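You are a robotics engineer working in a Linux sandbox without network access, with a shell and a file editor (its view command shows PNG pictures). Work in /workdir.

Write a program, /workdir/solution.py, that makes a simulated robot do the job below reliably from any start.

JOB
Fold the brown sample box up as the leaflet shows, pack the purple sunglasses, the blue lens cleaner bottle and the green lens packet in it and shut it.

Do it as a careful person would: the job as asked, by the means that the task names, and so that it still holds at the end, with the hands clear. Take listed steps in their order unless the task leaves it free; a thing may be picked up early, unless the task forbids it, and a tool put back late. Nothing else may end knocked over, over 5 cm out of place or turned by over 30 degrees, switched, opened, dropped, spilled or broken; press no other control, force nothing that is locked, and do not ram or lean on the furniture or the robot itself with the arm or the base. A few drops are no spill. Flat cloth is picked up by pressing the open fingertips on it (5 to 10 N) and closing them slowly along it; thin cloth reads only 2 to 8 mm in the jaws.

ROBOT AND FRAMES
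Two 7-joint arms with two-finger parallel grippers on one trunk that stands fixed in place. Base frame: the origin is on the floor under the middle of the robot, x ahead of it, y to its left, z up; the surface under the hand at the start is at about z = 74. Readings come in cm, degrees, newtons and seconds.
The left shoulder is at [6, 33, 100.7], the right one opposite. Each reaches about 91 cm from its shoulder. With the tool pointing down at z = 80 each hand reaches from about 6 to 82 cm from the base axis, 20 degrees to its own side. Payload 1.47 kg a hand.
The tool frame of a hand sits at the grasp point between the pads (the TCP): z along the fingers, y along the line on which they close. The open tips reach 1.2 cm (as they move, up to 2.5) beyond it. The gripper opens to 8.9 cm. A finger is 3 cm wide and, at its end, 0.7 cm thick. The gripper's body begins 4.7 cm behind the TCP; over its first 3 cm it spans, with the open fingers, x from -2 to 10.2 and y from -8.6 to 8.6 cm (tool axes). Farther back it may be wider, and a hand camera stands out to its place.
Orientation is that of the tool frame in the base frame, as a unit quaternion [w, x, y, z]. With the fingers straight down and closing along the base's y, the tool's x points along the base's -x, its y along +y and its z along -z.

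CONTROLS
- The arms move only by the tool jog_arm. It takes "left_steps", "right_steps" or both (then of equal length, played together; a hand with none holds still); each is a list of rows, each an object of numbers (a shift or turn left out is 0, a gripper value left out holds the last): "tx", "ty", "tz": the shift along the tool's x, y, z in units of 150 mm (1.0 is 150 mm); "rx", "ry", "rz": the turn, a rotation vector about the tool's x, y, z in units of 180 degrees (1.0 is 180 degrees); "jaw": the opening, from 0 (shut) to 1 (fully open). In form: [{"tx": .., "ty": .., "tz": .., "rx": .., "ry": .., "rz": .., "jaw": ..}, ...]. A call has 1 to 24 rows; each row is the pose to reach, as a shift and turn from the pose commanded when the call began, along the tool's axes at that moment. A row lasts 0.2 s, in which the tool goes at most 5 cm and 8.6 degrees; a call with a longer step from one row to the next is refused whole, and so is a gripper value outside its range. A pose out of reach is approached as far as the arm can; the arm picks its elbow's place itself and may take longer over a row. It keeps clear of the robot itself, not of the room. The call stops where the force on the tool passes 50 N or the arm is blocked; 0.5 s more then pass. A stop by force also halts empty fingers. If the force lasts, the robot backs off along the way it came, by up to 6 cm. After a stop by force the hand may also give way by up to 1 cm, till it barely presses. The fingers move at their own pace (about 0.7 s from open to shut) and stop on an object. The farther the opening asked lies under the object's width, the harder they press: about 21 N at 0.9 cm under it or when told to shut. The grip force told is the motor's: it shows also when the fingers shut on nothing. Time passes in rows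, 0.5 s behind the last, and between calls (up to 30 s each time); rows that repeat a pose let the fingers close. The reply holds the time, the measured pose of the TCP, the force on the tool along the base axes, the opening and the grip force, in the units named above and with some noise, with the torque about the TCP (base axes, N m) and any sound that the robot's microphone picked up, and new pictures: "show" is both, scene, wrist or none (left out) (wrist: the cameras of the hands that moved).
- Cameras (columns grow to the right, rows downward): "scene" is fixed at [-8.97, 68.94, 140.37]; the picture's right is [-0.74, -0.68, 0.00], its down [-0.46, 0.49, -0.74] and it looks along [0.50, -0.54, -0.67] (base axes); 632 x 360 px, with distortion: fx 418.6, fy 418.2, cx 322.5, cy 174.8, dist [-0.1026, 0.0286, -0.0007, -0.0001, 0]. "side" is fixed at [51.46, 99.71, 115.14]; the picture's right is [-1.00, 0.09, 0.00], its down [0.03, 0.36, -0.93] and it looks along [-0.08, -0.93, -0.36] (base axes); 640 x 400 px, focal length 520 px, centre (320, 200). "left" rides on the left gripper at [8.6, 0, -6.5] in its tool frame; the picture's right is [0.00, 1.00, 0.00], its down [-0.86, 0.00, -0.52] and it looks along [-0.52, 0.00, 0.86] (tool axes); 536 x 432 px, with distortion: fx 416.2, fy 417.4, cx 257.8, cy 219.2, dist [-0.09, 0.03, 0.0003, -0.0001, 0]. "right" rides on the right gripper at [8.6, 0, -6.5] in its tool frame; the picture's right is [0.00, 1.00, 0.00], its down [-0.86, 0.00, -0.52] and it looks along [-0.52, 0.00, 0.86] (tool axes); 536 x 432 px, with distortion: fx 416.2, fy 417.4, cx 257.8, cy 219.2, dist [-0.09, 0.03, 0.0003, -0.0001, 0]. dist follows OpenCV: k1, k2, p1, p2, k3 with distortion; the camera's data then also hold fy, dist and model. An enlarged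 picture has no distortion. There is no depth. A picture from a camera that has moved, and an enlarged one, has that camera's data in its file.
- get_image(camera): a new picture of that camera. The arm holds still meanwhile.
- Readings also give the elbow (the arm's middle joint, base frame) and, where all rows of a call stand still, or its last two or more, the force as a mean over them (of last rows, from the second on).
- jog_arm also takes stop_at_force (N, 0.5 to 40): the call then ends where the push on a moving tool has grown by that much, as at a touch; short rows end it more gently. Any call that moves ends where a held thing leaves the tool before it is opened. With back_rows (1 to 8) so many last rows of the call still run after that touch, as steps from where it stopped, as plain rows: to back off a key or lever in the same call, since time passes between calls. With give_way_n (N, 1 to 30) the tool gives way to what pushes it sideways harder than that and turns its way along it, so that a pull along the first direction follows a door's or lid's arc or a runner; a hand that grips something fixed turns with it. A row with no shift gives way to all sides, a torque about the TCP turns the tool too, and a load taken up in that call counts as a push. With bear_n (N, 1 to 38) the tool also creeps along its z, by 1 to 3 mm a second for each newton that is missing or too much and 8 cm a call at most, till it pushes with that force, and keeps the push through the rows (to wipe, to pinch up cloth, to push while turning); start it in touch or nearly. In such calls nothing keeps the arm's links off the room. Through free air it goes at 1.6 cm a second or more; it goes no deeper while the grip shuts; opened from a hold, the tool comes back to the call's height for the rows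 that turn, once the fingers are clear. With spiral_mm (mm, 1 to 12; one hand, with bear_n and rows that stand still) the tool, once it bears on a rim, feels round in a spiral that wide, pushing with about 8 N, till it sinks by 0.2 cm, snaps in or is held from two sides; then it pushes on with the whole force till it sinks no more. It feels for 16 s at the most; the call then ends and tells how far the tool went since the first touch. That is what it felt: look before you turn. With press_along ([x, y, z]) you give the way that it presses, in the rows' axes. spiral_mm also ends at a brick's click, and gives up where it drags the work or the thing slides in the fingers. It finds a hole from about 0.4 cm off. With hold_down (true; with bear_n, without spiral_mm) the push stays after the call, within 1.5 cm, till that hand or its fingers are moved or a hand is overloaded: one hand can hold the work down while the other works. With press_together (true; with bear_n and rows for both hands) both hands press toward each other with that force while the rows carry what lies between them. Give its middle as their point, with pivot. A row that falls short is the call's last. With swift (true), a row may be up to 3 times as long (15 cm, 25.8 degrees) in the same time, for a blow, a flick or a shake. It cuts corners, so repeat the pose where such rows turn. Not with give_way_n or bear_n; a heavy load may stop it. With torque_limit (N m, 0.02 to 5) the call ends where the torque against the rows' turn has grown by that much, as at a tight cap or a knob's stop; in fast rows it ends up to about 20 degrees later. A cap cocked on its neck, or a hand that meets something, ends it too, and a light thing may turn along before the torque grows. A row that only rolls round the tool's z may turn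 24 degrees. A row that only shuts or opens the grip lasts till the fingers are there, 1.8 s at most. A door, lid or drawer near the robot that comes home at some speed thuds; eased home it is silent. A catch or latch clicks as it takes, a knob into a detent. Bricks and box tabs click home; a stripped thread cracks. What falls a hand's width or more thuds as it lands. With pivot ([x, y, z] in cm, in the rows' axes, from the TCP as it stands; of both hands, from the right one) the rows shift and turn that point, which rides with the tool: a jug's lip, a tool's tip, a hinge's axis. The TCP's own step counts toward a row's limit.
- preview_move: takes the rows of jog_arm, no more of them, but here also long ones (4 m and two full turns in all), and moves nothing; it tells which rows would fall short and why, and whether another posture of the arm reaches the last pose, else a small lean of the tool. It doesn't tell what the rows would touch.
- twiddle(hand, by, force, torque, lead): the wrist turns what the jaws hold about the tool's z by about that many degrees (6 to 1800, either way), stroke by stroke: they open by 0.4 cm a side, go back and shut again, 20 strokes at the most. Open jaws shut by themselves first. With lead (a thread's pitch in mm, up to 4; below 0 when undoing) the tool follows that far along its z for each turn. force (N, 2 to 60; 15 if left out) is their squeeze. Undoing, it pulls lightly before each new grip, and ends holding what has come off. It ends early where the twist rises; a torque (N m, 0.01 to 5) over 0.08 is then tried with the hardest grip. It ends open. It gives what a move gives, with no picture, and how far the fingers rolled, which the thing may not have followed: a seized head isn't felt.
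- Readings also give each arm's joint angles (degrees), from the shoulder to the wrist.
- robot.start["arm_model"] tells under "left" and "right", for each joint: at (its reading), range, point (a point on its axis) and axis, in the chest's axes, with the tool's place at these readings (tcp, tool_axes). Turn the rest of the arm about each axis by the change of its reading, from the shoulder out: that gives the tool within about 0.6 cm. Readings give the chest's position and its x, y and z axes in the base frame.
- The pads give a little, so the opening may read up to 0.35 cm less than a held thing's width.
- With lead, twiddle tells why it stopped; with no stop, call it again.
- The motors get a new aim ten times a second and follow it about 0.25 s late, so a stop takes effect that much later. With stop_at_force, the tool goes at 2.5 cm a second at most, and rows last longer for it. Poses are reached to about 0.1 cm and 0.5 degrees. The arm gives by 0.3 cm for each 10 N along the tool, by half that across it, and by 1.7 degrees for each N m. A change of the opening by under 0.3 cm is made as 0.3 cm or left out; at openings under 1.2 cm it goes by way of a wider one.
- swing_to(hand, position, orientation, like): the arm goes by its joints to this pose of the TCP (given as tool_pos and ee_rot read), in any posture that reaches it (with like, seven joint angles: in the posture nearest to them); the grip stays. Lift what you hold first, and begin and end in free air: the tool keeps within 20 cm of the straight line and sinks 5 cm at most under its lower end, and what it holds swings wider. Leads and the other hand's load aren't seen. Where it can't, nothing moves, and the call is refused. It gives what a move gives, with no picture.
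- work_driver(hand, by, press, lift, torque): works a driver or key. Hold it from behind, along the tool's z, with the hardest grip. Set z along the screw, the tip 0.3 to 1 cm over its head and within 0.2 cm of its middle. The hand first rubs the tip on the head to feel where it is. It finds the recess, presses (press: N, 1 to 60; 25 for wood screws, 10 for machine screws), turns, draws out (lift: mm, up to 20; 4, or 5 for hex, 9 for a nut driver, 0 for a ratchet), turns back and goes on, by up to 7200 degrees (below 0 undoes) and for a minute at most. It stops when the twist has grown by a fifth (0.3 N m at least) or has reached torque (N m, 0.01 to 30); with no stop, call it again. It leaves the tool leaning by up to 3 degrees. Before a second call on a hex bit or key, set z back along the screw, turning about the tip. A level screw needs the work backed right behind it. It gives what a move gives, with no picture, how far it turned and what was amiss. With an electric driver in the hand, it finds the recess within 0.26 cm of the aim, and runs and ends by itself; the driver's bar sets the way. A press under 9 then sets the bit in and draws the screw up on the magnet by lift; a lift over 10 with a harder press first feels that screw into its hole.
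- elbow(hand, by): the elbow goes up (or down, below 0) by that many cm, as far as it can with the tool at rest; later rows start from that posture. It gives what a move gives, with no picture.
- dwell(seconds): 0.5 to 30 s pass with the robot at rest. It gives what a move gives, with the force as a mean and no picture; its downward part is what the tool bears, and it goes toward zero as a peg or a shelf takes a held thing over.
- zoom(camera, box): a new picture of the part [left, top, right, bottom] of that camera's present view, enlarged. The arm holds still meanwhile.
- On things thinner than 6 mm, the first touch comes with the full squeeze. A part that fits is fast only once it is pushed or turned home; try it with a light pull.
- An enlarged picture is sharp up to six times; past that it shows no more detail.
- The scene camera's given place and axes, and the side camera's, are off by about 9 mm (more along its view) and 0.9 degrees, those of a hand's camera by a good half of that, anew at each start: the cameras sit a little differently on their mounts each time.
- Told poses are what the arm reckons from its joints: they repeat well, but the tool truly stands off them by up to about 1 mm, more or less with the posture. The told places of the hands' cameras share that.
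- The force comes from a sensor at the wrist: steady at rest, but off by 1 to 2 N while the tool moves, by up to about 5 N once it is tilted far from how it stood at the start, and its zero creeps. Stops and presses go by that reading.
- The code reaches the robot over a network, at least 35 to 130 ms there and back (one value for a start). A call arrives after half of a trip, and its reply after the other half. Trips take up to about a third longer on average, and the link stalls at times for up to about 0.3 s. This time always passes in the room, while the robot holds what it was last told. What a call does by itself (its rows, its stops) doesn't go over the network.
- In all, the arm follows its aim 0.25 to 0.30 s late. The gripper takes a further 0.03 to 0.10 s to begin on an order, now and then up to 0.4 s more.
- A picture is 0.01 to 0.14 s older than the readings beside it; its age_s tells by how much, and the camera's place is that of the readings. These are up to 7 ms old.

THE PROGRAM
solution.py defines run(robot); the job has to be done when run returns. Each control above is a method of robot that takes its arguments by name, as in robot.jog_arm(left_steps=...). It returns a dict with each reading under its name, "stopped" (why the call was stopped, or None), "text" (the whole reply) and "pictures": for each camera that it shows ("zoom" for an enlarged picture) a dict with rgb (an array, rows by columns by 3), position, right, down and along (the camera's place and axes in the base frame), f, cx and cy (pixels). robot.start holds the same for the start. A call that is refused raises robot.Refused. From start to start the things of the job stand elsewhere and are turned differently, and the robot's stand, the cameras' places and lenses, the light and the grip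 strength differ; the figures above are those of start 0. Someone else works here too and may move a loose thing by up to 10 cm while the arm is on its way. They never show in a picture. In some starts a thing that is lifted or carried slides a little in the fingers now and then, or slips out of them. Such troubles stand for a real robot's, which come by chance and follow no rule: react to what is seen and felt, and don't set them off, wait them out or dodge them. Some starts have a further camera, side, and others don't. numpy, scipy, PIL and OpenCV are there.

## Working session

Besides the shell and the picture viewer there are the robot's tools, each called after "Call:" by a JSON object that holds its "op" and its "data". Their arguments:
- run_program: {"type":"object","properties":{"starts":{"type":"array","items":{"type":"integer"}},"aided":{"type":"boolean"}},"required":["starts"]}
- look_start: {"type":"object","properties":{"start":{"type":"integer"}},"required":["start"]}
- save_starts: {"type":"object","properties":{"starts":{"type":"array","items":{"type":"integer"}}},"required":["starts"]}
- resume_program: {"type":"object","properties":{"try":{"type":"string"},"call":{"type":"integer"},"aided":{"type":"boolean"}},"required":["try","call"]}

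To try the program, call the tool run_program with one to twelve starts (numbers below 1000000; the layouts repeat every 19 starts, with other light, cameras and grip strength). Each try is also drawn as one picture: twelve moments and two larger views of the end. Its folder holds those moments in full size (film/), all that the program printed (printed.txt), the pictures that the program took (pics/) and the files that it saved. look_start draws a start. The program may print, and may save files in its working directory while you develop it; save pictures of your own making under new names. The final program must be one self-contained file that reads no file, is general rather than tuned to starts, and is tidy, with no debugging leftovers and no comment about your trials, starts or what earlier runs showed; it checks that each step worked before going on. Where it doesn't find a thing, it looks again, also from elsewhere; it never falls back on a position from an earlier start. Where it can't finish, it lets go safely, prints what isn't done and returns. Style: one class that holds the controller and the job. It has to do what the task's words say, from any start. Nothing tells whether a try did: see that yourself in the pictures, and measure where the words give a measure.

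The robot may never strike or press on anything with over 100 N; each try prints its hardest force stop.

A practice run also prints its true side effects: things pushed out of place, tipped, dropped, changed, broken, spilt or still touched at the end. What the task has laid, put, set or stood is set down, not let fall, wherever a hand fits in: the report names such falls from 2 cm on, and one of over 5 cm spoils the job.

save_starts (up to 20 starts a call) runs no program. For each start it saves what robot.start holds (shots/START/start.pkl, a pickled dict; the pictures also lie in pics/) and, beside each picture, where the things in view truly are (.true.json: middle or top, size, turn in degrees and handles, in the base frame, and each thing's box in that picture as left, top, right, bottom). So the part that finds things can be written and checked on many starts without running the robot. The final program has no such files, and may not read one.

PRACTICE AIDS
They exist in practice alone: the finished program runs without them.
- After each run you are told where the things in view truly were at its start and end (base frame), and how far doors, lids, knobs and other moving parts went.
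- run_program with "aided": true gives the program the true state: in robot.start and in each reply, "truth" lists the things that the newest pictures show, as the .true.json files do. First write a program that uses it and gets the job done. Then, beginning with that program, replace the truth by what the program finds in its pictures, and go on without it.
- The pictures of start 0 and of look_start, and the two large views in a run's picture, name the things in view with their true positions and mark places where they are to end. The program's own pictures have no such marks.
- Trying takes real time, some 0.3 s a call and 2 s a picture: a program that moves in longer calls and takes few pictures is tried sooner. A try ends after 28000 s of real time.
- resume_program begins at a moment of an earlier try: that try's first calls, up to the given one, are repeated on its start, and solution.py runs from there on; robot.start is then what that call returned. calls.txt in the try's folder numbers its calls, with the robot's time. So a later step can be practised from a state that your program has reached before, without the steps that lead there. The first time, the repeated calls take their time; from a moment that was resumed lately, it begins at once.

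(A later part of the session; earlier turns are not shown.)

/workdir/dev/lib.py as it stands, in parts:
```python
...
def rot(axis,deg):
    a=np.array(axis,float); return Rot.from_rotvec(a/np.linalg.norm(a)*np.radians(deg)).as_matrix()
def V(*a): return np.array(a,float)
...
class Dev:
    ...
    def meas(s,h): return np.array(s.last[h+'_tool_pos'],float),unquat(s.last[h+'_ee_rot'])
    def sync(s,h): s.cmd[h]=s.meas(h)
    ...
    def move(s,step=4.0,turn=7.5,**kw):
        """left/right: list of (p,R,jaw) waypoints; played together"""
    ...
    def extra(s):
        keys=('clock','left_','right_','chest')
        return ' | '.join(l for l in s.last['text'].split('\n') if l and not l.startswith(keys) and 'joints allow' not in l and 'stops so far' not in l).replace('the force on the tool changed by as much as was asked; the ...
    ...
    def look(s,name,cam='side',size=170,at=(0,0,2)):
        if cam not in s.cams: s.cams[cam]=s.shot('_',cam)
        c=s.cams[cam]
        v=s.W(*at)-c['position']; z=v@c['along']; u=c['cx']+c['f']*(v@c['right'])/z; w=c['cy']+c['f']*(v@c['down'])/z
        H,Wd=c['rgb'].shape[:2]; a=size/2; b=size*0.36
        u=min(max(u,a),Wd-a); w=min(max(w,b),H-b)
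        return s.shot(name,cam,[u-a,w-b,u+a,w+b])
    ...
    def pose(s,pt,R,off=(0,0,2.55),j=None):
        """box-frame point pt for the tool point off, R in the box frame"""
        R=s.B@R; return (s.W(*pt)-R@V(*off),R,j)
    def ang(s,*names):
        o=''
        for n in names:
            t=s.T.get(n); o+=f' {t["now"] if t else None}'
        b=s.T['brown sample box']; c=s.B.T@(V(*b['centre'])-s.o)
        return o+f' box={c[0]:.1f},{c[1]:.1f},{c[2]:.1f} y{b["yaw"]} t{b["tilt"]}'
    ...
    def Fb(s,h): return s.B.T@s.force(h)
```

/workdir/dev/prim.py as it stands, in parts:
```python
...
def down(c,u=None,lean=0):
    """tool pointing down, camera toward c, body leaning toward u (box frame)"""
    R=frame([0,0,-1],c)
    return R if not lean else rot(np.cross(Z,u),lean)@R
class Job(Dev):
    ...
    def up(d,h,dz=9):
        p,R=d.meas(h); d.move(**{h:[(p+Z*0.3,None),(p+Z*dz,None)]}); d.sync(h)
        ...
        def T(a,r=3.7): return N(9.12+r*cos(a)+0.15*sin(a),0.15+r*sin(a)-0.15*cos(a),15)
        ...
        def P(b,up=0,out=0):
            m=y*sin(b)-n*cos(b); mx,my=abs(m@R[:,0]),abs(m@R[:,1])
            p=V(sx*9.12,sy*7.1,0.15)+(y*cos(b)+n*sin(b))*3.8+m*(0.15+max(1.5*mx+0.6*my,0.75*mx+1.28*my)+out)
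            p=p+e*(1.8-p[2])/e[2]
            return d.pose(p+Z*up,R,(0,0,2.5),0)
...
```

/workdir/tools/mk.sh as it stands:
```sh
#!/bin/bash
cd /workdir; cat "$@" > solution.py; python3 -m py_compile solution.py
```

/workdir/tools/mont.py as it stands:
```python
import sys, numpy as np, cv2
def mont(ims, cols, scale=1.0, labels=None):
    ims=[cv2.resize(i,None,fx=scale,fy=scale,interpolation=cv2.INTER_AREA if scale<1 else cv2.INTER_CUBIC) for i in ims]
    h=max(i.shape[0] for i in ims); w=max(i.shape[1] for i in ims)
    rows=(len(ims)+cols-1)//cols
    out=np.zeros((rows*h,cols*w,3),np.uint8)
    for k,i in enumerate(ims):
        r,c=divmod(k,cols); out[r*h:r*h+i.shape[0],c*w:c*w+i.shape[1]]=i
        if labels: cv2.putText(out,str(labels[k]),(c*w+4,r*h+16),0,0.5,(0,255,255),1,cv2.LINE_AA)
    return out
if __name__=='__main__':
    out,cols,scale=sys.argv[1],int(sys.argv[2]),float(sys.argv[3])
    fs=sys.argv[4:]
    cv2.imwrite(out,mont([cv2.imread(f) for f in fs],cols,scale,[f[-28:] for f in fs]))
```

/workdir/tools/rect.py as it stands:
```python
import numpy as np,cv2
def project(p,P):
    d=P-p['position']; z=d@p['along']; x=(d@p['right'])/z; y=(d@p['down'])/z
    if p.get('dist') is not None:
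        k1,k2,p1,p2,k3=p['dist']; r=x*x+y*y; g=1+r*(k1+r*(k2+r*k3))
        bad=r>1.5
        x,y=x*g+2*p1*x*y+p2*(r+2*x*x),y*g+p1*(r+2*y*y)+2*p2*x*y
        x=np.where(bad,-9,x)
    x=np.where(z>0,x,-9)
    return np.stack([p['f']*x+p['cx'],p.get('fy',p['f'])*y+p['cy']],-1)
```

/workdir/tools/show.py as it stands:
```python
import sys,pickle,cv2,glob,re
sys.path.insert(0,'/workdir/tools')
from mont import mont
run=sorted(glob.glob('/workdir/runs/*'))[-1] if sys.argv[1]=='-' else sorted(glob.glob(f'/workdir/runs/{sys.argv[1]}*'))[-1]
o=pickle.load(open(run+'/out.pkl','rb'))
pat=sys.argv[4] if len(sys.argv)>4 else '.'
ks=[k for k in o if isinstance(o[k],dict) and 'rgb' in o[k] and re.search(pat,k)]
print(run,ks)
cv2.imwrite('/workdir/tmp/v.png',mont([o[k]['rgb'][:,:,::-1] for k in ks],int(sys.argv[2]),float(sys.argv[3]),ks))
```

View /workdir/start0/pics/000_side.png

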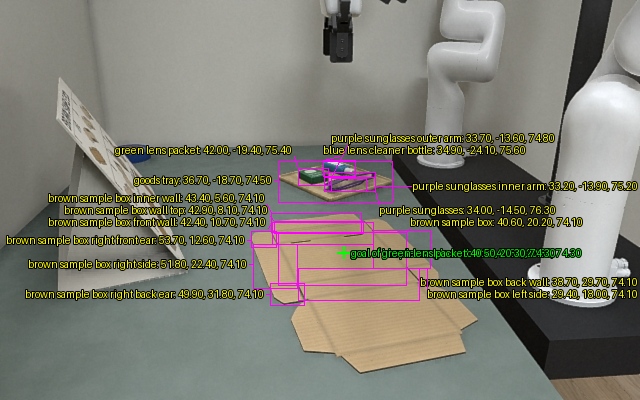

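```bash
cd /workdir; python3 tools/show.py 026 2 0.9; cat runs/026*/calls.txt | tail -50 | cut -c1-150; python3 - <<'E'
import pickle
o=pickle.load(open('runs/026_start7/out.pkl','rb'))
l=o['log'][-4]
print(l['text'])
for t in l['truth']: print(t)
E
```

```text
/workdir/runs/026_start7 ['_', 'a', 'b', 'c', 'd', 'e']
61 305.4 s jog_arm
62 309.2 s jog_arm
63 319.7 s dwell
64 323.1 s jog_arm
65 325.5 s jog_arm
66 329.3 s jog_arm
67 359.8 s dwell
68 390.4 s dwell
69 392.9 s jog_arm
70 394.3 s jog_arm
71 398.5 s jog_arm
72 400.3 s jog_arm
73 401.5 s jog_arm
74 403.1 s jog_arm
75 404.5 s jog_arm
76 404.6 s get_image
77 404.6 s zoom
78 406.2 s jog_arm
79 407.7 s jog_arm
80 408.5 s jog_arm
81 410.3 s jog_arm
82 411.6 s jog_arm
83 414.9 s jog_arm
84 416.0 s jog_arm
85 420.4 s jog_arm
86 422.3 s jog_arm
87 423.7 s jog_arm
88 424.9 s jog_arm
89 425.9 s jog_arm
90 425.9 s zoom
91 426.9 s jog_arm
92 427.9 s jog_arm
93 428.9 s jog_arm
94 430.1 s jog_arm
95 430.2 s zoom
96 431.8 s jog_arm
97 432.8 s jog_arm
98 433.8 s jog_arm
99 434.8 s jog_arm
100 435.6 s jog_arm
101 436.9 s jog_arm
102 438.4 s jog_arm
103 439.2 s jog_arm
104 439.2 s zoom
105 440.4 s jog_arm
106 441.8 s jog_arm
107 445.4 s dwell
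108 447.0 s jog_arm
109 448.4 s jog_arm
110 448.4 s zoom
clock: 445.4
left_tool_pos: [45.89, 18.63, 77.05]
left_ee_rot: [0.085, 0.91, 0.364, -0.179]
left_contact_force: [3.4, 0.3, 27.7]
left_mean force: [3.44, 0.35, 27.81]
left_still pressing with: 28
left_wrist_torque: [-0.02, -0.09, 0.04]
left_width: 0.0
left_grasp_force: 22.1
left_joint angles: [11.7, 19.7, 0.0, 127.1, 26.3, 48.6, 35.1]
left_elbow: [20.5, 30.02, 126.5]
right_tool_pos: [34.41, 14.57, 78.2]
right_ee_rot: [0.001, -0.7, 0.714, 0.001]
right_contact_force: [0.9, 1.8, 3.9]
right_mean force: [0.97, 1.96, 4.11]
right_wrist_torque: [0.04, 0.01, -0.13]
right_width: 0.96
right_grasp_force: 21.9
right_joint angles: [66.6, 30.5, -8.1, 108.3, 6.4, 41.5, 145.9]
right_elbow: [14.39, -15.5, 123.32]
chest position: [-0.03, -0.01, 100.68]
chest axes: [[1.0, 0.0, 0.0004], [0.0, 1.0, 0.0002], [-0.0004, -0.0002, 1.0]]
{'name': 'brown sample box', 'centre': [41.5, 15.5, 74.1], 'size': [18.3, 14.8, 0.3], 'yaw': -91.0, 'tilt': 0, 'foot_top_z': [74.0, 74.3]}
{'name': 'brown sample box inside', 'top': [41.7, 15.5, 74.3], 'size': [15.6, 11.1], 'yaw': -91.0}
{'name': 'blue lens cleaner bottle', 'centre': [42.9, -17.9, 75.6], 'size': [3.2, 9.4, 2.2], 'yaw': 108.0, 'tilt': 0, 'foot_top_z': [74.5, 76.7]}
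{'name': 'green lens packet', 'centre': [40.9, -9.7, 75.4], 'size': [4.8, 6.2, 1.8], 'yaw': 99.0, 'tilt': 0, 'foot_top_z': [74.5, 76.3]}
{'name': 'brown sample box wall top', 'centre': [34.5, 15.7, 78.8], 'moves': 'turns', 'axis': [0.02, 1.0, 0.0], 'pivot': [34.1, 15.7, 78.7], 'now': 69.0, 'shut_open': [90.0, 0.0]}
{'name': 'brown sample box inner wall', 'centre': [34.8, 15.7, 76.7], 'handles': [[34.8, 15.7, 75.3]], 'moves': 'turns', 'axis': [0.02, 1.0, 0.0], 'pivot': [34.8, 15.7, 78.9], 'now': 111.1, 'shut_open': [90.0, 0.0]}
{'name': 'brown sample box front wall', 'centre': [34.1, 15.7, 76.4], 'moves': 'turns', 'axis': [0.02, 1.0, 0.0], 'pivot': [34.1, 15.7, 74.2], 'now': 90.0, 'shut_open': [90.0, 0.0]}
{'name': 'brown sample box left back ear', 'centre': [48.9, 22.0, 76.5], 'handles': [[49.0, 20.1, 75.6]], 'moves': 'turns', 'axis': [0.0, -0.03, -1.0], 'pivot': [48.8, 24.6, 76.5], 'now': 86.1, 'shut_open': [90.0, 0.0]}
{'name': 'brown sample box right front ear', 'centre': [34.3, 9.3, 76.5], 'handles': [[34.3, 11.5, 76.1]], 'moves': 'turns', 'axis': [0.0, 0.03, -1.0], 'pivot': [34.3, 6.5, 76.5], 'now': 89.6, 'shut_open': [90.0, 0.0]}
{'name': 'brown sample box back wall', 'centre': [51.2, 15.3, 74.1], 'moves': 'turns', 'axis': [-0.02, -1.0, 0.0], 'pivot': [48.9, 15.3, 74.1], 'now': 0.0, 'shut_open': [90.0, 0.0]}
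{'name': 'brown sample box left side', 'centre': [41.8, 24.7, 76.4], 'moves': 'turns', 'axis': [1.0, -0.02, 0.0], 'pivot': [41.8, 24.7, 74.1], 'now': 88.2, 'shut_open': [90.0, 0.0]}
{'name': 'brown sample box left front ear', 'centre': [34.6, 22.0, 76.5], 'handles': [[34.5, 19.8, 75.6]], 'moves': 'turns', 'axis': [0.0, 0.03, 1.0], 'pivot': [34.7, 24.9, 76.5], 'now': 89.6, 'shut_open': [90.0, 0.0]}
{'name': 'brown sample box right back ear', 'centre': [49.1, 8.6, 76.5], 'handles': [[49.6, 10.4, 76.1]], 'moves': 'turns', 'axis': [0.0, -0.03, 1.0], 'pivot': [48.4, 6.1, 76.5], 'now': 75.7, 'shut_open': [90.0, 0.0]}
{'name': 'brown sample box right side', 'centre': [41.3, 6.3, 76.4], 'moves': 'turns', 'axis': [-1.0, 0.02, 0.0], 'pivot': [41.3, 6.4, 74.1], 'now': 88.2, 'shut_open': [90.0, 0.0]}
{'name': 'brown sample box lid', 'centre': [60.4, 15.1, 74.2], 'moves': 'turns', 'axis': [-0.02, -1.0, 0.0], 'pivot': [53.4, 15.2, 74.2], 'now': -0.0, 'shut_open': [90.0, 0.0]}
{'name': 'brown sample box left lid wing', 'centre': [60.9, 25.4, 74.2], 'handles': [[61.9, 26.6, 74.2]], 'moves': 'turns', 'axis': [1.0, -0.02, 0.0], 'pivot': [60.6, 23.8, 74.2], 'now': 0.0, 'shut_open': [90.0, 0.0]}
```

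View /workdir/tmp/v.png

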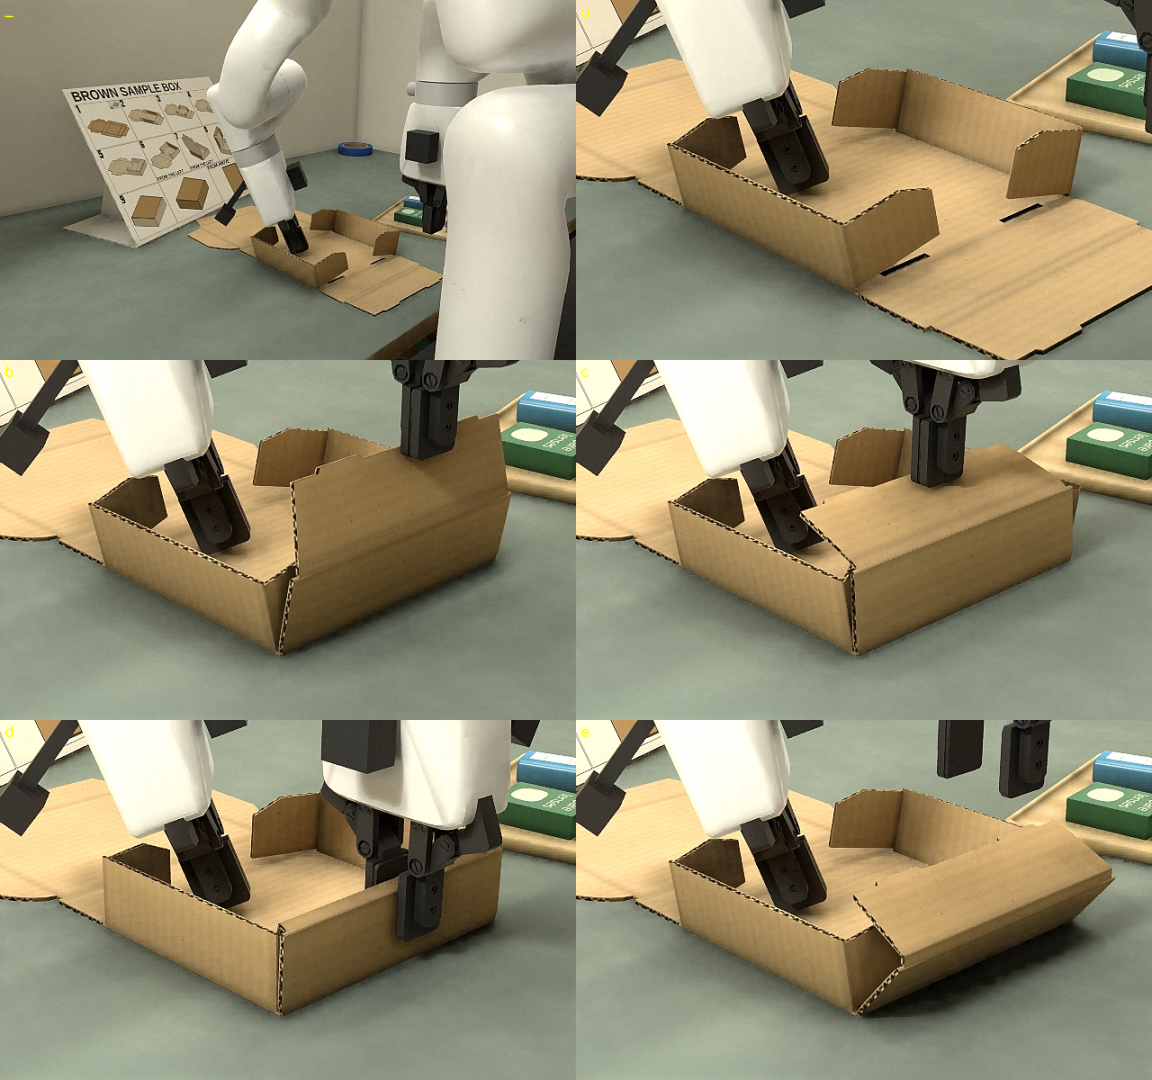

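```bash
cd /workdir; cat > dev/e11.py <<'E'
def main(d):
    h='right'; d.f0=V(0,0,0)
    names=('front wall','wall top','inner wall','left side','left front ear','right side','right front ear')
    def pr(tag): print(tag,(d.Fb(h)-d.f0).round(1),d.ang(*names),d.last['right_width'],d.extra(),d.T['inner wall']['pivot'])
    p,R=d.meas(h)
    for dz in (0.2,0.4,0.7,1.0):
        d.move(right=[(p-Z*dz,None)]*2); pr(dz)
    d.look('a',size=120,at=(-5,-7,2))
    d.move(right=[(None,None,0.4)]*3); pr('open')
    d.up('right'); pr('up'); d.look('e',size=200)
E
tools/mk.sh dev/lib.py dev/prim.py dev/e11.py
```

```text
(no output)
```

Call:
{"op": "resume_program", "data": {"try": "026_start7", "call": 106, "aided": true}}

```text
start 7: the program ran to its end; ended at 450 s after 9 calls; force stops 0; side effects: sample box is still touched; picture: runs/027_start7/film.png
truly, at the start (base frame, cm): brown sample box middle [41.4, 15.5, 74.1], turned -92.0 degrees; purple sunglasses middle [33.6, -15.5, 76.3], turned 104.0 degrees; brown sample box inside top [41.6, 15.5, 74.3], turned -92.0 degrees; blue lens cleaner bottle middle [42.9, -17.9, 75.6], turned 108.0 degrees; green lens packet middle [40.9, -9.7, 75.4], turned 99.0 degrees; goods tray middle [38.4, -14.4, 74.5], turned 104.0 degrees; brown sample box left side middle [41.7, 26.9, 74.1], turned to 0.0 degrees (shut 90.0, open 0.0); brown sample box back wall middle [51.1, 15.3, 74.1], turned to -0.0 degrees (shut 90.0, open 0.0); brown sample box front wall middle [31.7, 15.8, 74.1], turned to -0.0 degrees (shut 90.0, open 0.0); brown sample box left back ear middle [51.3, 26.6, 74.1], turned to 0.0 degrees (shut 90.0, open 0.0); brown sample box left front ear middle [31.8, 27.2, 74.1], turned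 to -0.0 degrees (shut 90.0, open 0.0); brown sample box wall top middle [29.1, 15.9, 74.1], turned to -0.0 degrees (shut 90.0, open 0.0); brown sample box right side middle [41.1, 4.1, 74.1], turned to 0.0 degrees (shut 90.0, open 0.0); brown sample box inner wall middle [26.6, 16.0, 74.1], turned to 0.0 degrees (shut 90.0, open 0.0); brown sample box right back ear middle [50.7, 3.9, 74.1], turned to 0.0 degrees (shut 90.0, open 0.0); brown sample box right front ear middle [31.1, 4.4, 74.1], turned to -0.0 degrees (shut 90.0, open 0.0)
truly, at the end (base frame, cm): brown sample box middle [41.5, 15.5, 74.1], turned -91.0 degrees; purple sunglasses middle [33.6, -15.5, 76.3], turned 104.0 degrees; brown sample box inside top [41.7, 15.5, 74.3], turned -91.0 degrees; blue lens cleaner bottle middle [42.9, -17.9, 75.6], turned 108.0 degrees; green lens packet middle [40.9, -9.7, 75.4], turned 99.0 degrees; brown sample box left back ear middle [48.9, 22.5, 76.9], turned to 86.1 degrees (shut 90.0, open 0.0); brown sample box back wall middle [51.2, 15.3, 74.1], turned to 0.0 degrees (shut 90.0, open 0.0); brown sample box left side middle [41.8, 25.1, 76.4], turned to 78.2 degrees (shut 90.0, open 0.0); brown sample box inner wall middle [33.4, 15.7, 79.3], turned to 65.0 degrees (shut 90.0, open 0.0); brown sample box wall top middle [31.4, 15.8, 78.1], turned to 37.6 degrees (shut 90.0, open 0.0); brown sample box right back ear middle [49.1, 8.2, 76.8], turned to 75.7 degrees (shut 90.0, open 0.0); brown sample box front wall middle [32.7, 15.7, 75.9], turned to 52.3 degrees (shut 90.0, open 0.0); brown sample box right front ear middle [34.2, 8.9, 76.9], turned to 87.6 degrees (shut 90.0, open 0.0); brown sample box left front ear middle [34.3, 22.5, 76.9], turned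 to 83.0 degrees (shut 90.0, open 0.0); brown sample box right side middle [41.3, 5.9, 76.4], turned to 79.3 degrees (shut 90.0, open 0.0); brown sample box lid middle [60.4, 15.1, 74.2], turned to -0.0 degrees (shut 90.0, open 0.0)
truly, parts that move: brown sample box left side turns from 90 (shut) to 0 (open) degrees: 0 at the start, 0 to 92.1 on the way, 78.2 at the end; brown sample box back wall turns from 90 (shut) to 0 (open) degrees: -0 at the start, -0 to -0 on the way, 0 at the end; brown sample box front wall turns from 90 (shut) to 0 (open) degrees: -0 at the start, -0 to 95 on the way, 52.3 at the end; brown sample box left back ear turns from 90 (shut) to 0 (open) degrees: 0 at the start, 0 to 86.1 on the way, 86.1 at the end; brown sample box left front ear turns from 90 (shut) to 0 (open) degrees: -0 at the start, -0 to 116 on the way, 83 at the end; brown sample box wall top turns from 90 (shut) to 0 (open) degrees: -0 at the start, -0.5 to 76.8 on the way, 37.6 at the end; brown sample box right side turns from 90 (shut) to 0 (open) degrees: 0 at the start, 0 to 92 on the way, 79.3 at the end; brown sample box inner wall turns from 90 (shut) to 0 (open) degrees: 0 at the start, -0.2 to 111 on the way, 65 at the end
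0.2 [-0.9 -0.1  8.1]  90.0 69.0 111.0 88.2 89.6 88.2 89.6 box=0.0,0.0,0.1 y-91.0 t0 0.96  [34.8, 15.7, 78.9]
0.4 [ 1.1 -1.1 11.9]  90.0 69.0 111.0 88.2 89.6 88.2 89.6 box=0.0,0.0,0.1 y-91.0 t0 0.96  [34.8, 15.7, 78.9]
0.7 [ 4.  -2.8 17.5]  90.0 69.0 111.0 88.2 89.6 88.2 89.6 box=0.0,0.0,0.1 y-91.0 t0 0.96  [34.8, 15.7, 78.9]
1.0 [ 6.7 -4.5 23.3]  90.1 69.0 111.0 88.2 89.7 88.2 89.7 box=0.0,0.0,0.1 y-91.0 t0 0.96  [34.8, 15.7, 78.9]
open [0.4 1.9 2.8]  87.8 59.6 94.9 87.7 89.4 87.7 89.4 box=0.0,0.0,0.1 y-91.0 t0 3.56  [34.5, 15.7, 79.0]
up [-0.5  0.5  0.6]  52.3 37.6 65.0 78.2 83.0 79.3 87.6 box=0.0,0.0,0.1 y-91.0 t0 3.51  [31.4, 15.8, 78.4]
```

```bash
cd /workdir; cat > dev/e11.py <<'E'
def main(d):
    h='left'; d.f0=V(0,0,0)
    names=('front wall','wall top','inner wall','left side','left front ear','right side','right front ear')
    def pr(tag): print(tag,(d.Fb(h)-d.f0).round(1),d.Fb('right').round(1),d.ang(*names),d.last['right_width'],d.extra()[:150])
    d.up('left'); pr('up')
    R=down(-X,-X,25); P=lambda z:d.pose((-6,-6.8,z),R,(1.5,0,2.48),0)
    d.move(left=[d.pose((-12,0,10),R),P(8),P(5.6)]); d.sync(h); d.f0=d.Fb(h)
    for z in (5.0,4.7,4.4,4.1):
        d.move(left=[P(z)]*2); pr(z)
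    d.look('a',size=120,at=(-5,-7,2))
    for w in (1.3,1.6):
        d.move(right=[(None,None,w/8.88)]*3); pr(w)
    d.move(right=[(None,None,0)]*3); pr(0)
    d.up('left',5); pr('up')
    d.move(right=[(None,None,0.4)]*3); pr('open')
    d.up('right'); pr('up'); d.look('e',size=200)
E
tools/mk.sh dev/lib.py dev/prim.py dev/e11.py; python3 tools/mock.py 027 1
```

```text
mock ok 16 calls 16 s {'left': array([ 10., -23.,  -1., 161.,  36.,  44.,  71.]), 'right': array([ 68.,  22.,  -9., 105.,   4.,  54., 147.])}MOCK gap 2 (-0.1, 'bb', 'bb')
MOCK gap 3 (-0.5, 'bb', 'bb')
MOCK gap 4 (-0.7, 'bb', 'bb')
MOCK gap 5 (-0.9, 'bb', 'bb')
MOCK gap 6 (-1.1, 'bb', 'bb')
MOCK gap 9 (-1.1, 'bb', 'bb')
MOCK gap 10 (-1.1, 'bb', 'bb')
MOCK gap 11 (-1.1, 'bb', 'bb')
MOCK gap 12 (-0.9, 'bb', 'bb')
MOCK gap 13 (-0.6, 'f', 'bb')
MOCK gap 14 (-1.4, 'bb', 'bb')
```

```bash
cd /workdir; sed -i 's/R=down(-X,-X,25); P=lambda z:d.pose((-6,-6.8,z),R,(1.5,0,2.48),0)/R=down(Y,-X,28); P=lambda z:d.pose((-6,-6.8,z),R,d.noseoff(R,-X)*V(1,-1,1),0)/; s/d.pose((-12,0,10),R)/d.pose((-13,-3,10),R)/; s/d.up(.left.,5)/d.move(left=d.pose((-13,-6,9),R))/' dev/e11.py; tools/mk.sh dev/lib.py dev/prim.py dev/e11.py; python3 tools/mock.py 027 1
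```

```text
mock ok 16 calls 16 s {'left': array([  3., -18., -14., 158.,  31.,  50., -33.]), 'right': array([ 68.,  22.,  -9., 105.,   4.,  54., 147.])}MOCK gap 2 (-1.1, 'kn', 'bb')
MOCK gap 3 (-1.1, 'kn', 'bb')
MOCK gap 4 (-1.1, 'kn', 'bb')
MOCK gap 5 (-1.1, 'kn', 'bb')
MOCK gap 6 (-1.1, 'kn', 'bb')
MOCK gap 9 (-1.1, 'kn', 'bb')
MOCK gap 10 (-1.1, 'kn', 'bb')
MOCK gap 11 (-1.1, 'kn', 'bb')
MOCK gap 12 (1.4, 'kn', 'bb')
```

```bash
cd /workdir; sed -i 's/R=down(Y,-X,28); P=lambda z:d.pose((-6,/R=down(Y,-X,42); P=lambda z:d.pose((-6.8,/' dev/e11.py; tools/mk.sh dev/lib.py dev/prim.py dev/e11.py; python3 tools/mock.py 027 1
```

```text
mock ok 16 calls 16 s {'left': array([ -2.,  -9., -18., 153.,  42.,  61., -50.]), 'right': array([ 68.,  22.,  -9., 105.,   4.,  54., 147.])}MOCK gap 2 (1.6, 'f', 'bb')
MOCK gap 3 (1.7, 'kn', 'bb')
MOCK gap 4 (1.7, 'kn', 'bb')
MOCK gap 5 (1.7, 'kn', 'bb')
MOCK gap 6 (1.7, 'kn', 'bb')
MOCK gap 9 (1.7, 'kn', 'bb')
MOCK gap 10 (1.7, 'kn', 'bb')
MOCK gap 11 (1.7, 'kn', 'bb')
```

Call:
{"op": "resume_program", "data": {"try": "026_start7", "call": 106, "aided": true}}

```text
start 7: the program ran to its end; ended at 459 s after 15 calls; force stops 0; side effects: none; picture: runs/028_start7/film.png
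truly, at the start (base frame, cm): brown sample box middle [41.4, 15.5, 74.1], turned -92.0 degrees; purple sunglasses middle [33.6, -15.5, 76.3], turned 104.0 degrees; brown sample box inside top [41.6, 15.5, 74.3], turned -92.0 degrees; blue lens cleaner bottle middle [42.9, -17.9, 75.6], turned 108.0 degrees; green lens packet middle [40.9, -9.7, 75.4], turned 99.0 degrees; goods tray middle [38.4, -14.4, 74.5], turned 104.0 degrees; brown sample box left side middle [41.7, 26.9, 74.1], turned to 0.0 degrees (shut 90.0, open 0.0); brown sample box back wall middle [51.1, 15.3, 74.1], turned to -0.0 degrees (shut 90.0, open 0.0); brown sample box front wall middle [31.7, 15.8, 74.1], turned to -0.0 degrees (shut 90.0, open 0.0); brown sample box left back ear middle [51.3, 26.6, 74.1], turned to 0.0 degrees (shut 90.0, open 0.0); brown sample box left front ear middle [31.8, 27.2, 74.1], turned to -0.0 degrees (shut 90.0, open 0.0); brown sample box wall top middle [29.1, 15.9, 74.1], turned to -0.0 degrees (shut 90.0, open 0.0); brown sample box right side middle [41.1, 4.1, 74.1], turned to 0.0 degrees (shut 90.0, open 0.0); brown sample box inner wall middle [26.6, 16.0, 74.1], turned to 0.0 degrees (shut 90.0, open 0.0); brown sample box right back ear middle [50.7, 3.9, 74.1], turned to 0.0 degrees (shut 90.0, open 0.0); brown sample box right front ear middle [31.1, 4.4, 74.1], turned to -0.0 degrees (shut 90.0, open 0.0)
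truly, at the end (base frame, cm): brown sample box middle [41.5, 15.6, 74.2], turned -91.0 degrees; purple sunglasses middle [33.6, -15.5, 76.3], turned 104.0 degrees; brown sample box inside top [41.6, 15.6, 74.3], turned -91.0 degrees; blue lens cleaner bottle middle [42.9, -17.9, 75.6], turned 108.0 degrees; green lens packet middle [40.9, -9.7, 75.4], turned 99.0 degrees; brown sample box wall top middle [34.4, 15.7, 78.7], turned to 81.3 degrees (shut 90.0, open 0.0); brown sample box inner wall middle [34.7, 15.7, 76.5], turned to 97.7 degrees (shut 90.0, open 0.0); brown sample box front wall middle [34.0, 15.7, 76.4], turned to 89.4 degrees (shut 90.0, open 0.0); brown sample box right front ear middle [34.2, 9.4, 76.5], turned to 89.6 degrees (shut 90.0, open 0.0); brown sample box left side middle [41.6, 24.8, 76.4], turned to 88.9 degrees (shut 90.0, open 0.0); brown sample box right side middle [41.3, 6.4, 76.4], turned to 88.9 degrees (shut 90.0, open 0.0); brown sample box left back ear middle [48.8, 22.1, 76.4], turned to 86.0 degrees (shut 90.0, open 0.0); brown sample box right back ear middle [49.0, 8.7, 76.4], turned to 75.7 degrees (shut 90.0, open 0.0); brown sample box back wall middle [51.1, 15.4, 74.2], turned to -0.0 degrees (shut 90.0, open 0.0); brown sample box left lid wing middle [60.8, 25.6, 74.2], turned to 0.1 degrees (shut 90.0, open 0.0); brown sample box lid middle [60.3, 15.2, 74.1], turned to 0.0 degrees (shut 90.0, open 0.0)
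truly, parts that move: brown sample box left side turns from 90 (shut) to 0 (open) degrees: 0 at the start, 0 to 88.9 on the way, 88.9 at the end; brown sample box back wall turns from 90 (shut) to 0 (open) degrees: -0 at the start, -0 to -0 on the way, -0 at the end; brown sample box front wall turns from 90 (shut) to 0 (open) degrees: -0 at the start, -0 to 90.6 on the way, 89.4 at the end; brown sample box left back ear turns from 90 (shut) to 0 (open) degrees: 0 at the start, 0 to 86.1 on the way, 86 at the end; brown sample box left front ear turns from 90 (shut) to 0 (open) degrees: -0 at the start, -0 to -0 on the way, -0 at the end; brown sample box wall top turns from 90 (shut) to 0 (open) degrees: -0 at the start, -0 to 83 on the way, 81.3 at the end; brown sample box right side turns from 90 (shut) to 0 (open) degrees: 0 at the start, 0 to 88.9 on the way, 88.9 at the end; brown sample box inner wall turns from 90 (shut) to 0 (open) degrees: 0 at the start, 0 to 111.2 on the way, 97.7 at the end
up [-0.3  0.9  0.1] [-0.1 -0.3  6.8]  90.0 69.0 111.0 88.2 None 88.2 89.6 box=0.0,0.0,0.2 y-91.0 t0 0.91 
5.0 [0.2 0.1 0.1] [ 0.4 -0.2  7.1]  90.0 68.9 111.2 88.2 None 88.2 89.6 box=-0.1,-0.0,0.2 y-91.0 t0 0.91 
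4.7 [-0.7 -1.9  5. ] [-0.4  0.5  3.6]  90.1 68.9 111.1 88.2 None 88.2 89.6 box=0.0,0.0,0.2 y-91.0 t0 0.91 
4.4 [-0.1 -3.9 13. ] [-0.3  1.8  3.2]  90.4 69.1 110.9 88.3 None 88.3 89.8 box=0.0,0.0,0.2 y-91.0 t0 0.91 
4.1 [ 0.6 -6.6 21.7] [-1.   2.9  3. ]  90.5 70.0 110.1 88.3 None 88.3 89.9 box=0.0,0.0,0.2 y-91.0 t0 0.91 
   !! heard: click, click
1.3 [ 0.3 -3.3 17.8] [-0.4  0.8  0.9]  90.6 81.3 97.7 88.9 None 88.9 90.1 box=0.0,0.0,0.2 y-91.0 t0 1.33 heard: click, click
1.6 [ 0.4 -3.4 17.8] [-0.4  0.8  1.1]  90.6 81.3 97.7 88.9 None 88.9 90.1 box=0.0,0.0,0.2 y-91.0 t0 1.64 
0 [-1.  -3.9 18.7] [-1.9  2.6  1.1]  90.3 82.9 97.7 88.9 None 88.9 89.8 box=0.0,0.0,0.2 y-91.0 t0 0.96 
up [-0.1 -0.1  0. ] [-0.   0.5  2.2]  89.9 83.0 97.6 88.9 None 88.9 89.6 box=-0.1,-0.0,0.2 y-91.0 t0 0.96 
open [ 0.   0.  -0.1] [-0.3  0.5  1.2]  89.4 81.3 97.7 88.9 None 88.9 89.6 box=-0.1,-0.0,0.2 y-91.0 t0 3.51 
up [ 0.   0.  -0.2] [-0.1  0.7  1.2]  89.4 81.3 97.7 88.9 None 88.9 89.6 box=-0.1,-0.0,0.2 y-91.0 t0 3.51
```

```bash
cd /workdir
cat > dev/e11.py <<'E'
def main(d):
    h='right'; d.f0=V(0,0,0)
    names=('front wall','wall top','inner wall')
    def pr(tag): print(tag,(d.Fb(h)-d.f0).round(1),d.ang(*names),d.last['right_width'],d.extra()[:150])
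    p,R=d.meas(h)
    d.move(right=[(None,None,1.3/8.88)]*5); pr(1.3)
    for dz in (0.4,0.8):
        d.move(right=[(p-Z*dz,None)]*2); pr(dz)
    for s in (0.15,0.3,-0.15,-0.3):
        d.move(right=[(p-Z*0.8+d.B@Y*s,None)]*2); pr(s)
    d.move(right=[(None,None,0.4)]*3); pr('open')
    d.up('right'); pr('up')
E
tools/mk.sh dev/lib.py dev/prim.py dev/e11.py; tail -3 runs/028*/calls.txt
```

```text
119 457.9 s jog_arm
120 459.4 s jog_arm
121 459.5 s zoom
```

Call:
{"op": "resume_program", "data": {"try": "026_start7", "call": 106, "aided": true}}

```text
start 7: the program ran to its end; ended at 453 s after 9 calls; force stops 0; side effects: sample box is still touched; picture: runs/029_start7/film.png
truly, at the start (base frame, cm): brown sample box middle [41.4, 15.5, 74.1], turned -92.0 degrees; purple sunglasses middle [33.6, -15.5, 76.3], turned 104.0 degrees; brown sample box inside top [41.6, 15.5, 74.3], turned -92.0 degrees; blue lens cleaner bottle middle [42.9, -17.9, 75.6], turned 108.0 degrees; green lens packet middle [40.9, -9.7, 75.4], turned 99.0 degrees; goods tray middle [38.4, -14.4, 74.5], turned 104.0 degrees; brown sample box left side middle [41.7, 26.9, 74.1], turned to 0.0 degrees (shut 90.0, open 0.0); brown sample box back wall middle [51.1, 15.3, 74.1], turned to -0.0 degrees (shut 90.0, open 0.0); brown sample box front wall middle [31.7, 15.8, 74.1], turned to -0.0 degrees (shut 90.0, open 0.0); brown sample box left back ear middle [51.3, 26.6, 74.1], turned to 0.0 degrees (shut 90.0, open 0.0); brown sample box left front ear middle [31.8, 27.2, 74.1], turned to -0.0 degrees (shut 90.0, open 0.0); brown sample box wall top middle [29.1, 15.9, 74.1], turned to -0.0 degrees (shut 90.0, open 0.0); brown sample box right side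 middle [41.1, 4.1, 74.1], turned to 0.0 degrees (shut 90.0, open 0.0); brown sample box inner wall middle [26.6, 16.0, 74.1], turned to 0.0 degrees (shut 90.0, open 0.0); brown sample box right back ear middle [50.7, 3.9, 74.1], turned to 0.0 degrees (shut 90.0, open 0.0); brown sample box right front ear middle [31.1, 4.4, 74.1], turned to -0.0 degrees (shut 90.0, open 0.0)
truly, at the end (base frame, cm): brown sample box middle [41.5, 15.5, 74.1], turned -92.0 degrees; purple sunglasses middle [33.6, -15.5, 76.3], turned 104.0 degrees; brown sample box inside top [41.6, 15.5, 74.3], turned -92.0 degrees; blue lens cleaner bottle middle [42.9, -17.9, 75.6], turned 108.0 degrees; green lens packet middle [40.9, -9.7, 75.4], turned 99.0 degrees; brown sample box left back ear middle [48.9, 22.4, 76.9], turned to 86.1 degrees (shut 90.0, open 0.0); brown sample box inner wall middle [33.3, 15.7, 79.4], turned to 63.2 degrees (shut 90.0, open 0.0); brown sample box back wall middle [51.2, 15.3, 74.1], turned to 0.1 degrees (shut 90.0, open 0.0); brown sample box left side middle [41.7, 25.1, 76.4], turned to 78.2 degrees (shut 90.0, open 0.0); brown sample box wall top middle [31.3, 15.8, 78.1], turned to 37.6 degrees (shut 90.0, open 0.0); brown sample box front wall middle [32.7, 15.7, 75.9], turned to 52.3 degrees (shut 90.0, open 0.0); brown sample box right front ear middle [34.1, 8.9, 76.9], turned to 87.6 degrees (shut 90.0, open 0.0); brown sample box right back ear middle [49.0, 8.2, 76.8], turned to 75.7 degrees (shut 90.0, open 0.0); brown sample box left front ear middle [34.2, 22.5, 76.9], turned to 83.0 degrees (shut 90.0, open 0.0); brown sample box right side middle [41.2, 5.9, 76.4], turned to 79.3 degrees (shut 90.0, open 0.0); brown sample box lid middle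 [60.3, 15.0, 74.2], turned to -0.0 degrees (shut 90.0, open 0.0)
truly, parts that move: brown sample box left side turns from 90 (shut) to 0 (open) degrees: 0 at the start, 0 to 88.2 on the way, 78.2 at the end; brown sample box back wall turns from 90 (shut) to 0 (open) degrees: -0 at the start, -0 to 0.1 on the way, 0.1 at the end; brown sample box front wall turns from 90 (shut) to 0 (open) degrees: -0 at the start, -0 to 90 on the way, 52.3 at the end; brown sample box left back ear turns from 90 (shut) to 0 (open) degrees: 0 at the start, 0 to 86.1 on the way, 86.1 at the end; brown sample box left front ear turns from 90 (shut) to 0 (open) degrees: -0 at the start, -0 to 83 on the way, 83 at the end; brown sample box wall top turns from 90 (shut) to 0 (open) degrees: -0 at the start, -0 to 69 on the way, 37.6 at the end; brown sample box right side turns from 90 (shut) to 0 (open) degrees: 0 at the start, 0 to 88.2 on the way, 79.3 at the end; brown sample box inner wall turns from 90 (shut) to 0 (open) degrees: 0 at the start, 0 to 111.1 on the way, 63.2 at the end
1.3 [-0.3  3.1  3.2]  89.3 67.5 105.2 box=0.0,0.0,0.1 y-91.0 t0 1.35 
0.4 [-0.5  3.1  3.3]  89.5 67.6 106.3 box=0.0,0.0,0.1 y-91.0 t0 1.4 
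0.8 [-0.7  2.8  2.9]  89.6 67.5 107.6 box=0.0,0.0,0.1 y-91.0 t0 1.35 
0.15 [-0.8  2.3  2.6]  89.6 67.6 107.6 box=0.0,0.0,0.1 y-91.0 t0 1.35 
0.3 [0.5 1.2 1.9]  89.4 67.4 105.8 box=0.0,0.0,0.1 y-91.0 t0 1.4 
-0.15 [-1.2  3.9 -0.2]  89.8 67.7 109.3 box=0.0,0.0,0.1 y-91.0 t0 1.4 
-0.3 [-1.4  3.5  0.2]  90.0 67.9 111.1 box=0.0,0.0,0.1 y-91.0 t0 1.4 
open [-0.7  1.7  2.7]  88.6 63.9 100.2 box=0.0,0.0,0.1 y-91.0 t0 3.59 
up [-0.4  0.4  0.6]  52.3 37.6 63.2 box=0.0,0.0,0.1 y-92.0 t0 3.59
```

```bash
cd /workdir
ls tmp | head -50; python3 - <<'E'
import pickle,glob
for r in sorted(glob.glob('runs/*'))[:12]:
    try:
        o=pickle.load(open(r+'/out.pkl','rb'))
        print(r,[k for k in o if isinstance(o[k],dict) and 'rgb' in o[k]])
    except Exception as e: print(r,e)
E
```

```text
a.png
b.png
leaf.png
out.pkl
top.png
v.png
runs/002_start0 ['leaf', 'leaf00', 'leaf01', 'leaf10', 'leaf11', 'top', 'top00', 'top01', 'top10', 'top11']
runs/003_start0 ['leaf0', 'leaf1', 'leaf2', 'leaf3', 'leaf4', 'leaf5', 'leaf6', 'leaf7', 'leaf8', 'top0', 'top0_00', 'top0_01', 'top0_10', 'top0_11', 'top1', 'top1_00', 'top1_01', 'top1_10', 'top1_11', 'top2', 'top2_00', 'top2_01', 'top2_10', 'top2_11', 'top3', 'top3_00', 'top3_01', 'top3_10', 'top3_11']
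runs/004_start0 ['g0', 's0', 'g1', 's1', 'g2', 's2', 'g3', 's3', 'g4', 's4']
runs/005_start0 [Errno 2] No such file or directory: 'runs/005_start0/out.pkl'
runs/006_start7 ['g0', 'g1', 'g2', 'g3']
runs/007_start7 ['s10', 's30', 's60', 'end']
runs/008_start7 []
runs/009_start7 []
runs/010_start7 ['a', 'b']
runs/011_start7 ['a', 'b']
runs/012_start0 ['a', 'b']
runs/013_start7 ['b']
```

```bash
cd /workdir; python3 - <<'E'
import pickle,sys,cv2,numpy as np
sys.path.insert(0,'tools'); sys.path.insert(0,'dev')
from rect import project
from lib import *
o=pickle.load(open('runs/003_start0/out.pkl','rb'))
st=pickle.load(open('shots/0/start.pkl','rb'))
import json
T=json.load(open('shots/0/pics/000_side.true.json')) if False else None
import glob
f=glob.glob('shots/0/pics/*.true.json'); print(f)
T=json.load(open(f[0])); print(str(T)[:600])
for k in ('top0','top1','top2','top3'): print(k,o[k]['position'],o[k]['along'],o[k]['rgb'].shape)
from mont import mont
cv2.imwrite('tmp/v.png',mont([o[k]['rgb'][:,:,::-1] for k in ('leaf6','leaf7','leaf8','top0','top1','top2')],3,0.8))
E
```

```text
['shots/0/pics/000_side.true.json', 'shots/0/pics/000_scene.true.json', 'shots/0/pics/000_right.true.json', 'shots/0/pics/000_left.true.json']
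{'time_s': 0.0, 'things': [{'name': 'brown sample box', 'centre': [40.6, 20.2, 74.1], 'size': [18.3, 14.8, 0.3], 'yaw': 11.0, 'tilt': 0, 'foot_top_z': [74.0, 74.3], 'box': [278, 232, 406, 285]}, {'name': 'purple sunglasses', 'centre': [34.0, -14.5, 76.3], 'size': [14.4, 4.1, 2.1], 'yaw': 34.0, 'tilt': 1, 'foot_top_z': [75.2, 77.4], 'box': [324, 172, 375, 191]}, {'name': 'brown sample box inside', 'top': [40.5, 20.3, 74.3], 'size': [15.6, 11.1], 'yaw': 11.0}, {'name': 'blue lens cleaner bottle', 'centre': [34.9, -24.1, 75.6], 'size': [3.2, 9.4, 2.2], 'yaw': 38.0, 'tilt': 0, 'foot_top_z': [74.5,
top0 [ 44.97   8.1  107.91] [ 0.  0. -1.] (432, 536, 3)
top1 [ 44.87  22.   107.95] [ 0.  0. -1.] (432, 536, 3)
top2 [ 42.97  36.11 107.98] [-0.  0. -1.] (432, 536, 3)
top3 [ 40.91  48.1  107.93] [ 0. -0. -1.] (432, 536, 3)
```

View /workdir/tmp/v.png

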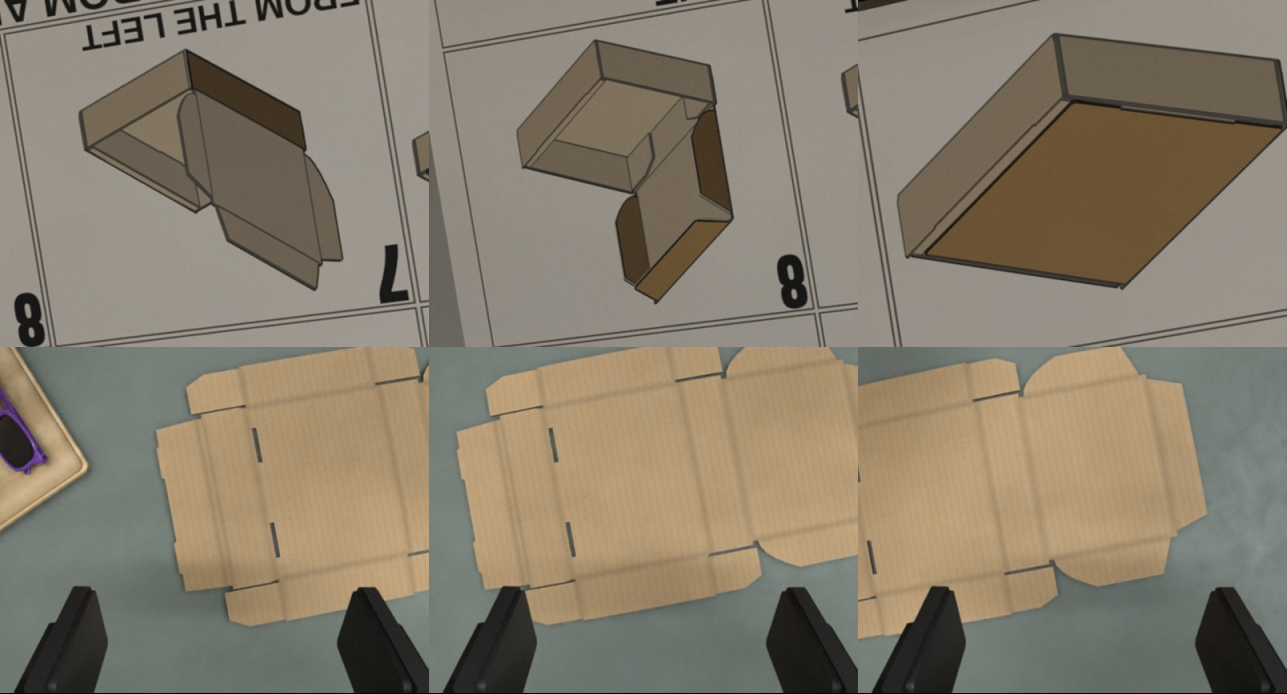

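```bash
cd /workdir; python3 - <<'E'
import pickle,sys,cv2,numpy as np
sys.path.insert(0,'tools'); sys.path.insert(0,'dev')
from rect import project
from lib import *
o=pickle.load(open('runs/003_start0/out.pkl','rb'))
B=rot([0,0,1],11); c=V(40.6,20.2,74.3)
S=20
xs=np.arange(-16,16,1/S); ys=np.arange(31,-19,-1/S)
ims=[]
for k in ('top1','top2'):
    G=np.stack(np.meshgrid(xs,ys),-1); P=np.concatenate([G,0*G[...,:1]],-1)@B.T+c
    uv=project(o[k],P).astype(np.float32)
    im=cv2.remap(o[k]['rgb'][:,:,::-1],uv[...,0],uv[...,1],cv2.INTER_CUBIC).copy()
    for x in range(-16,16,2):
        for y in range(-18,31,2): cv2.circle(im,(int((x+16)*S),int((31-y)*S)),2 if x%10 or y%10 else 4,(255,0,0),-1)
    ims.append(im)
cv2.imwrite('tmp/v.png',np.hstack(ims))
E
```

```text
(no output)
```

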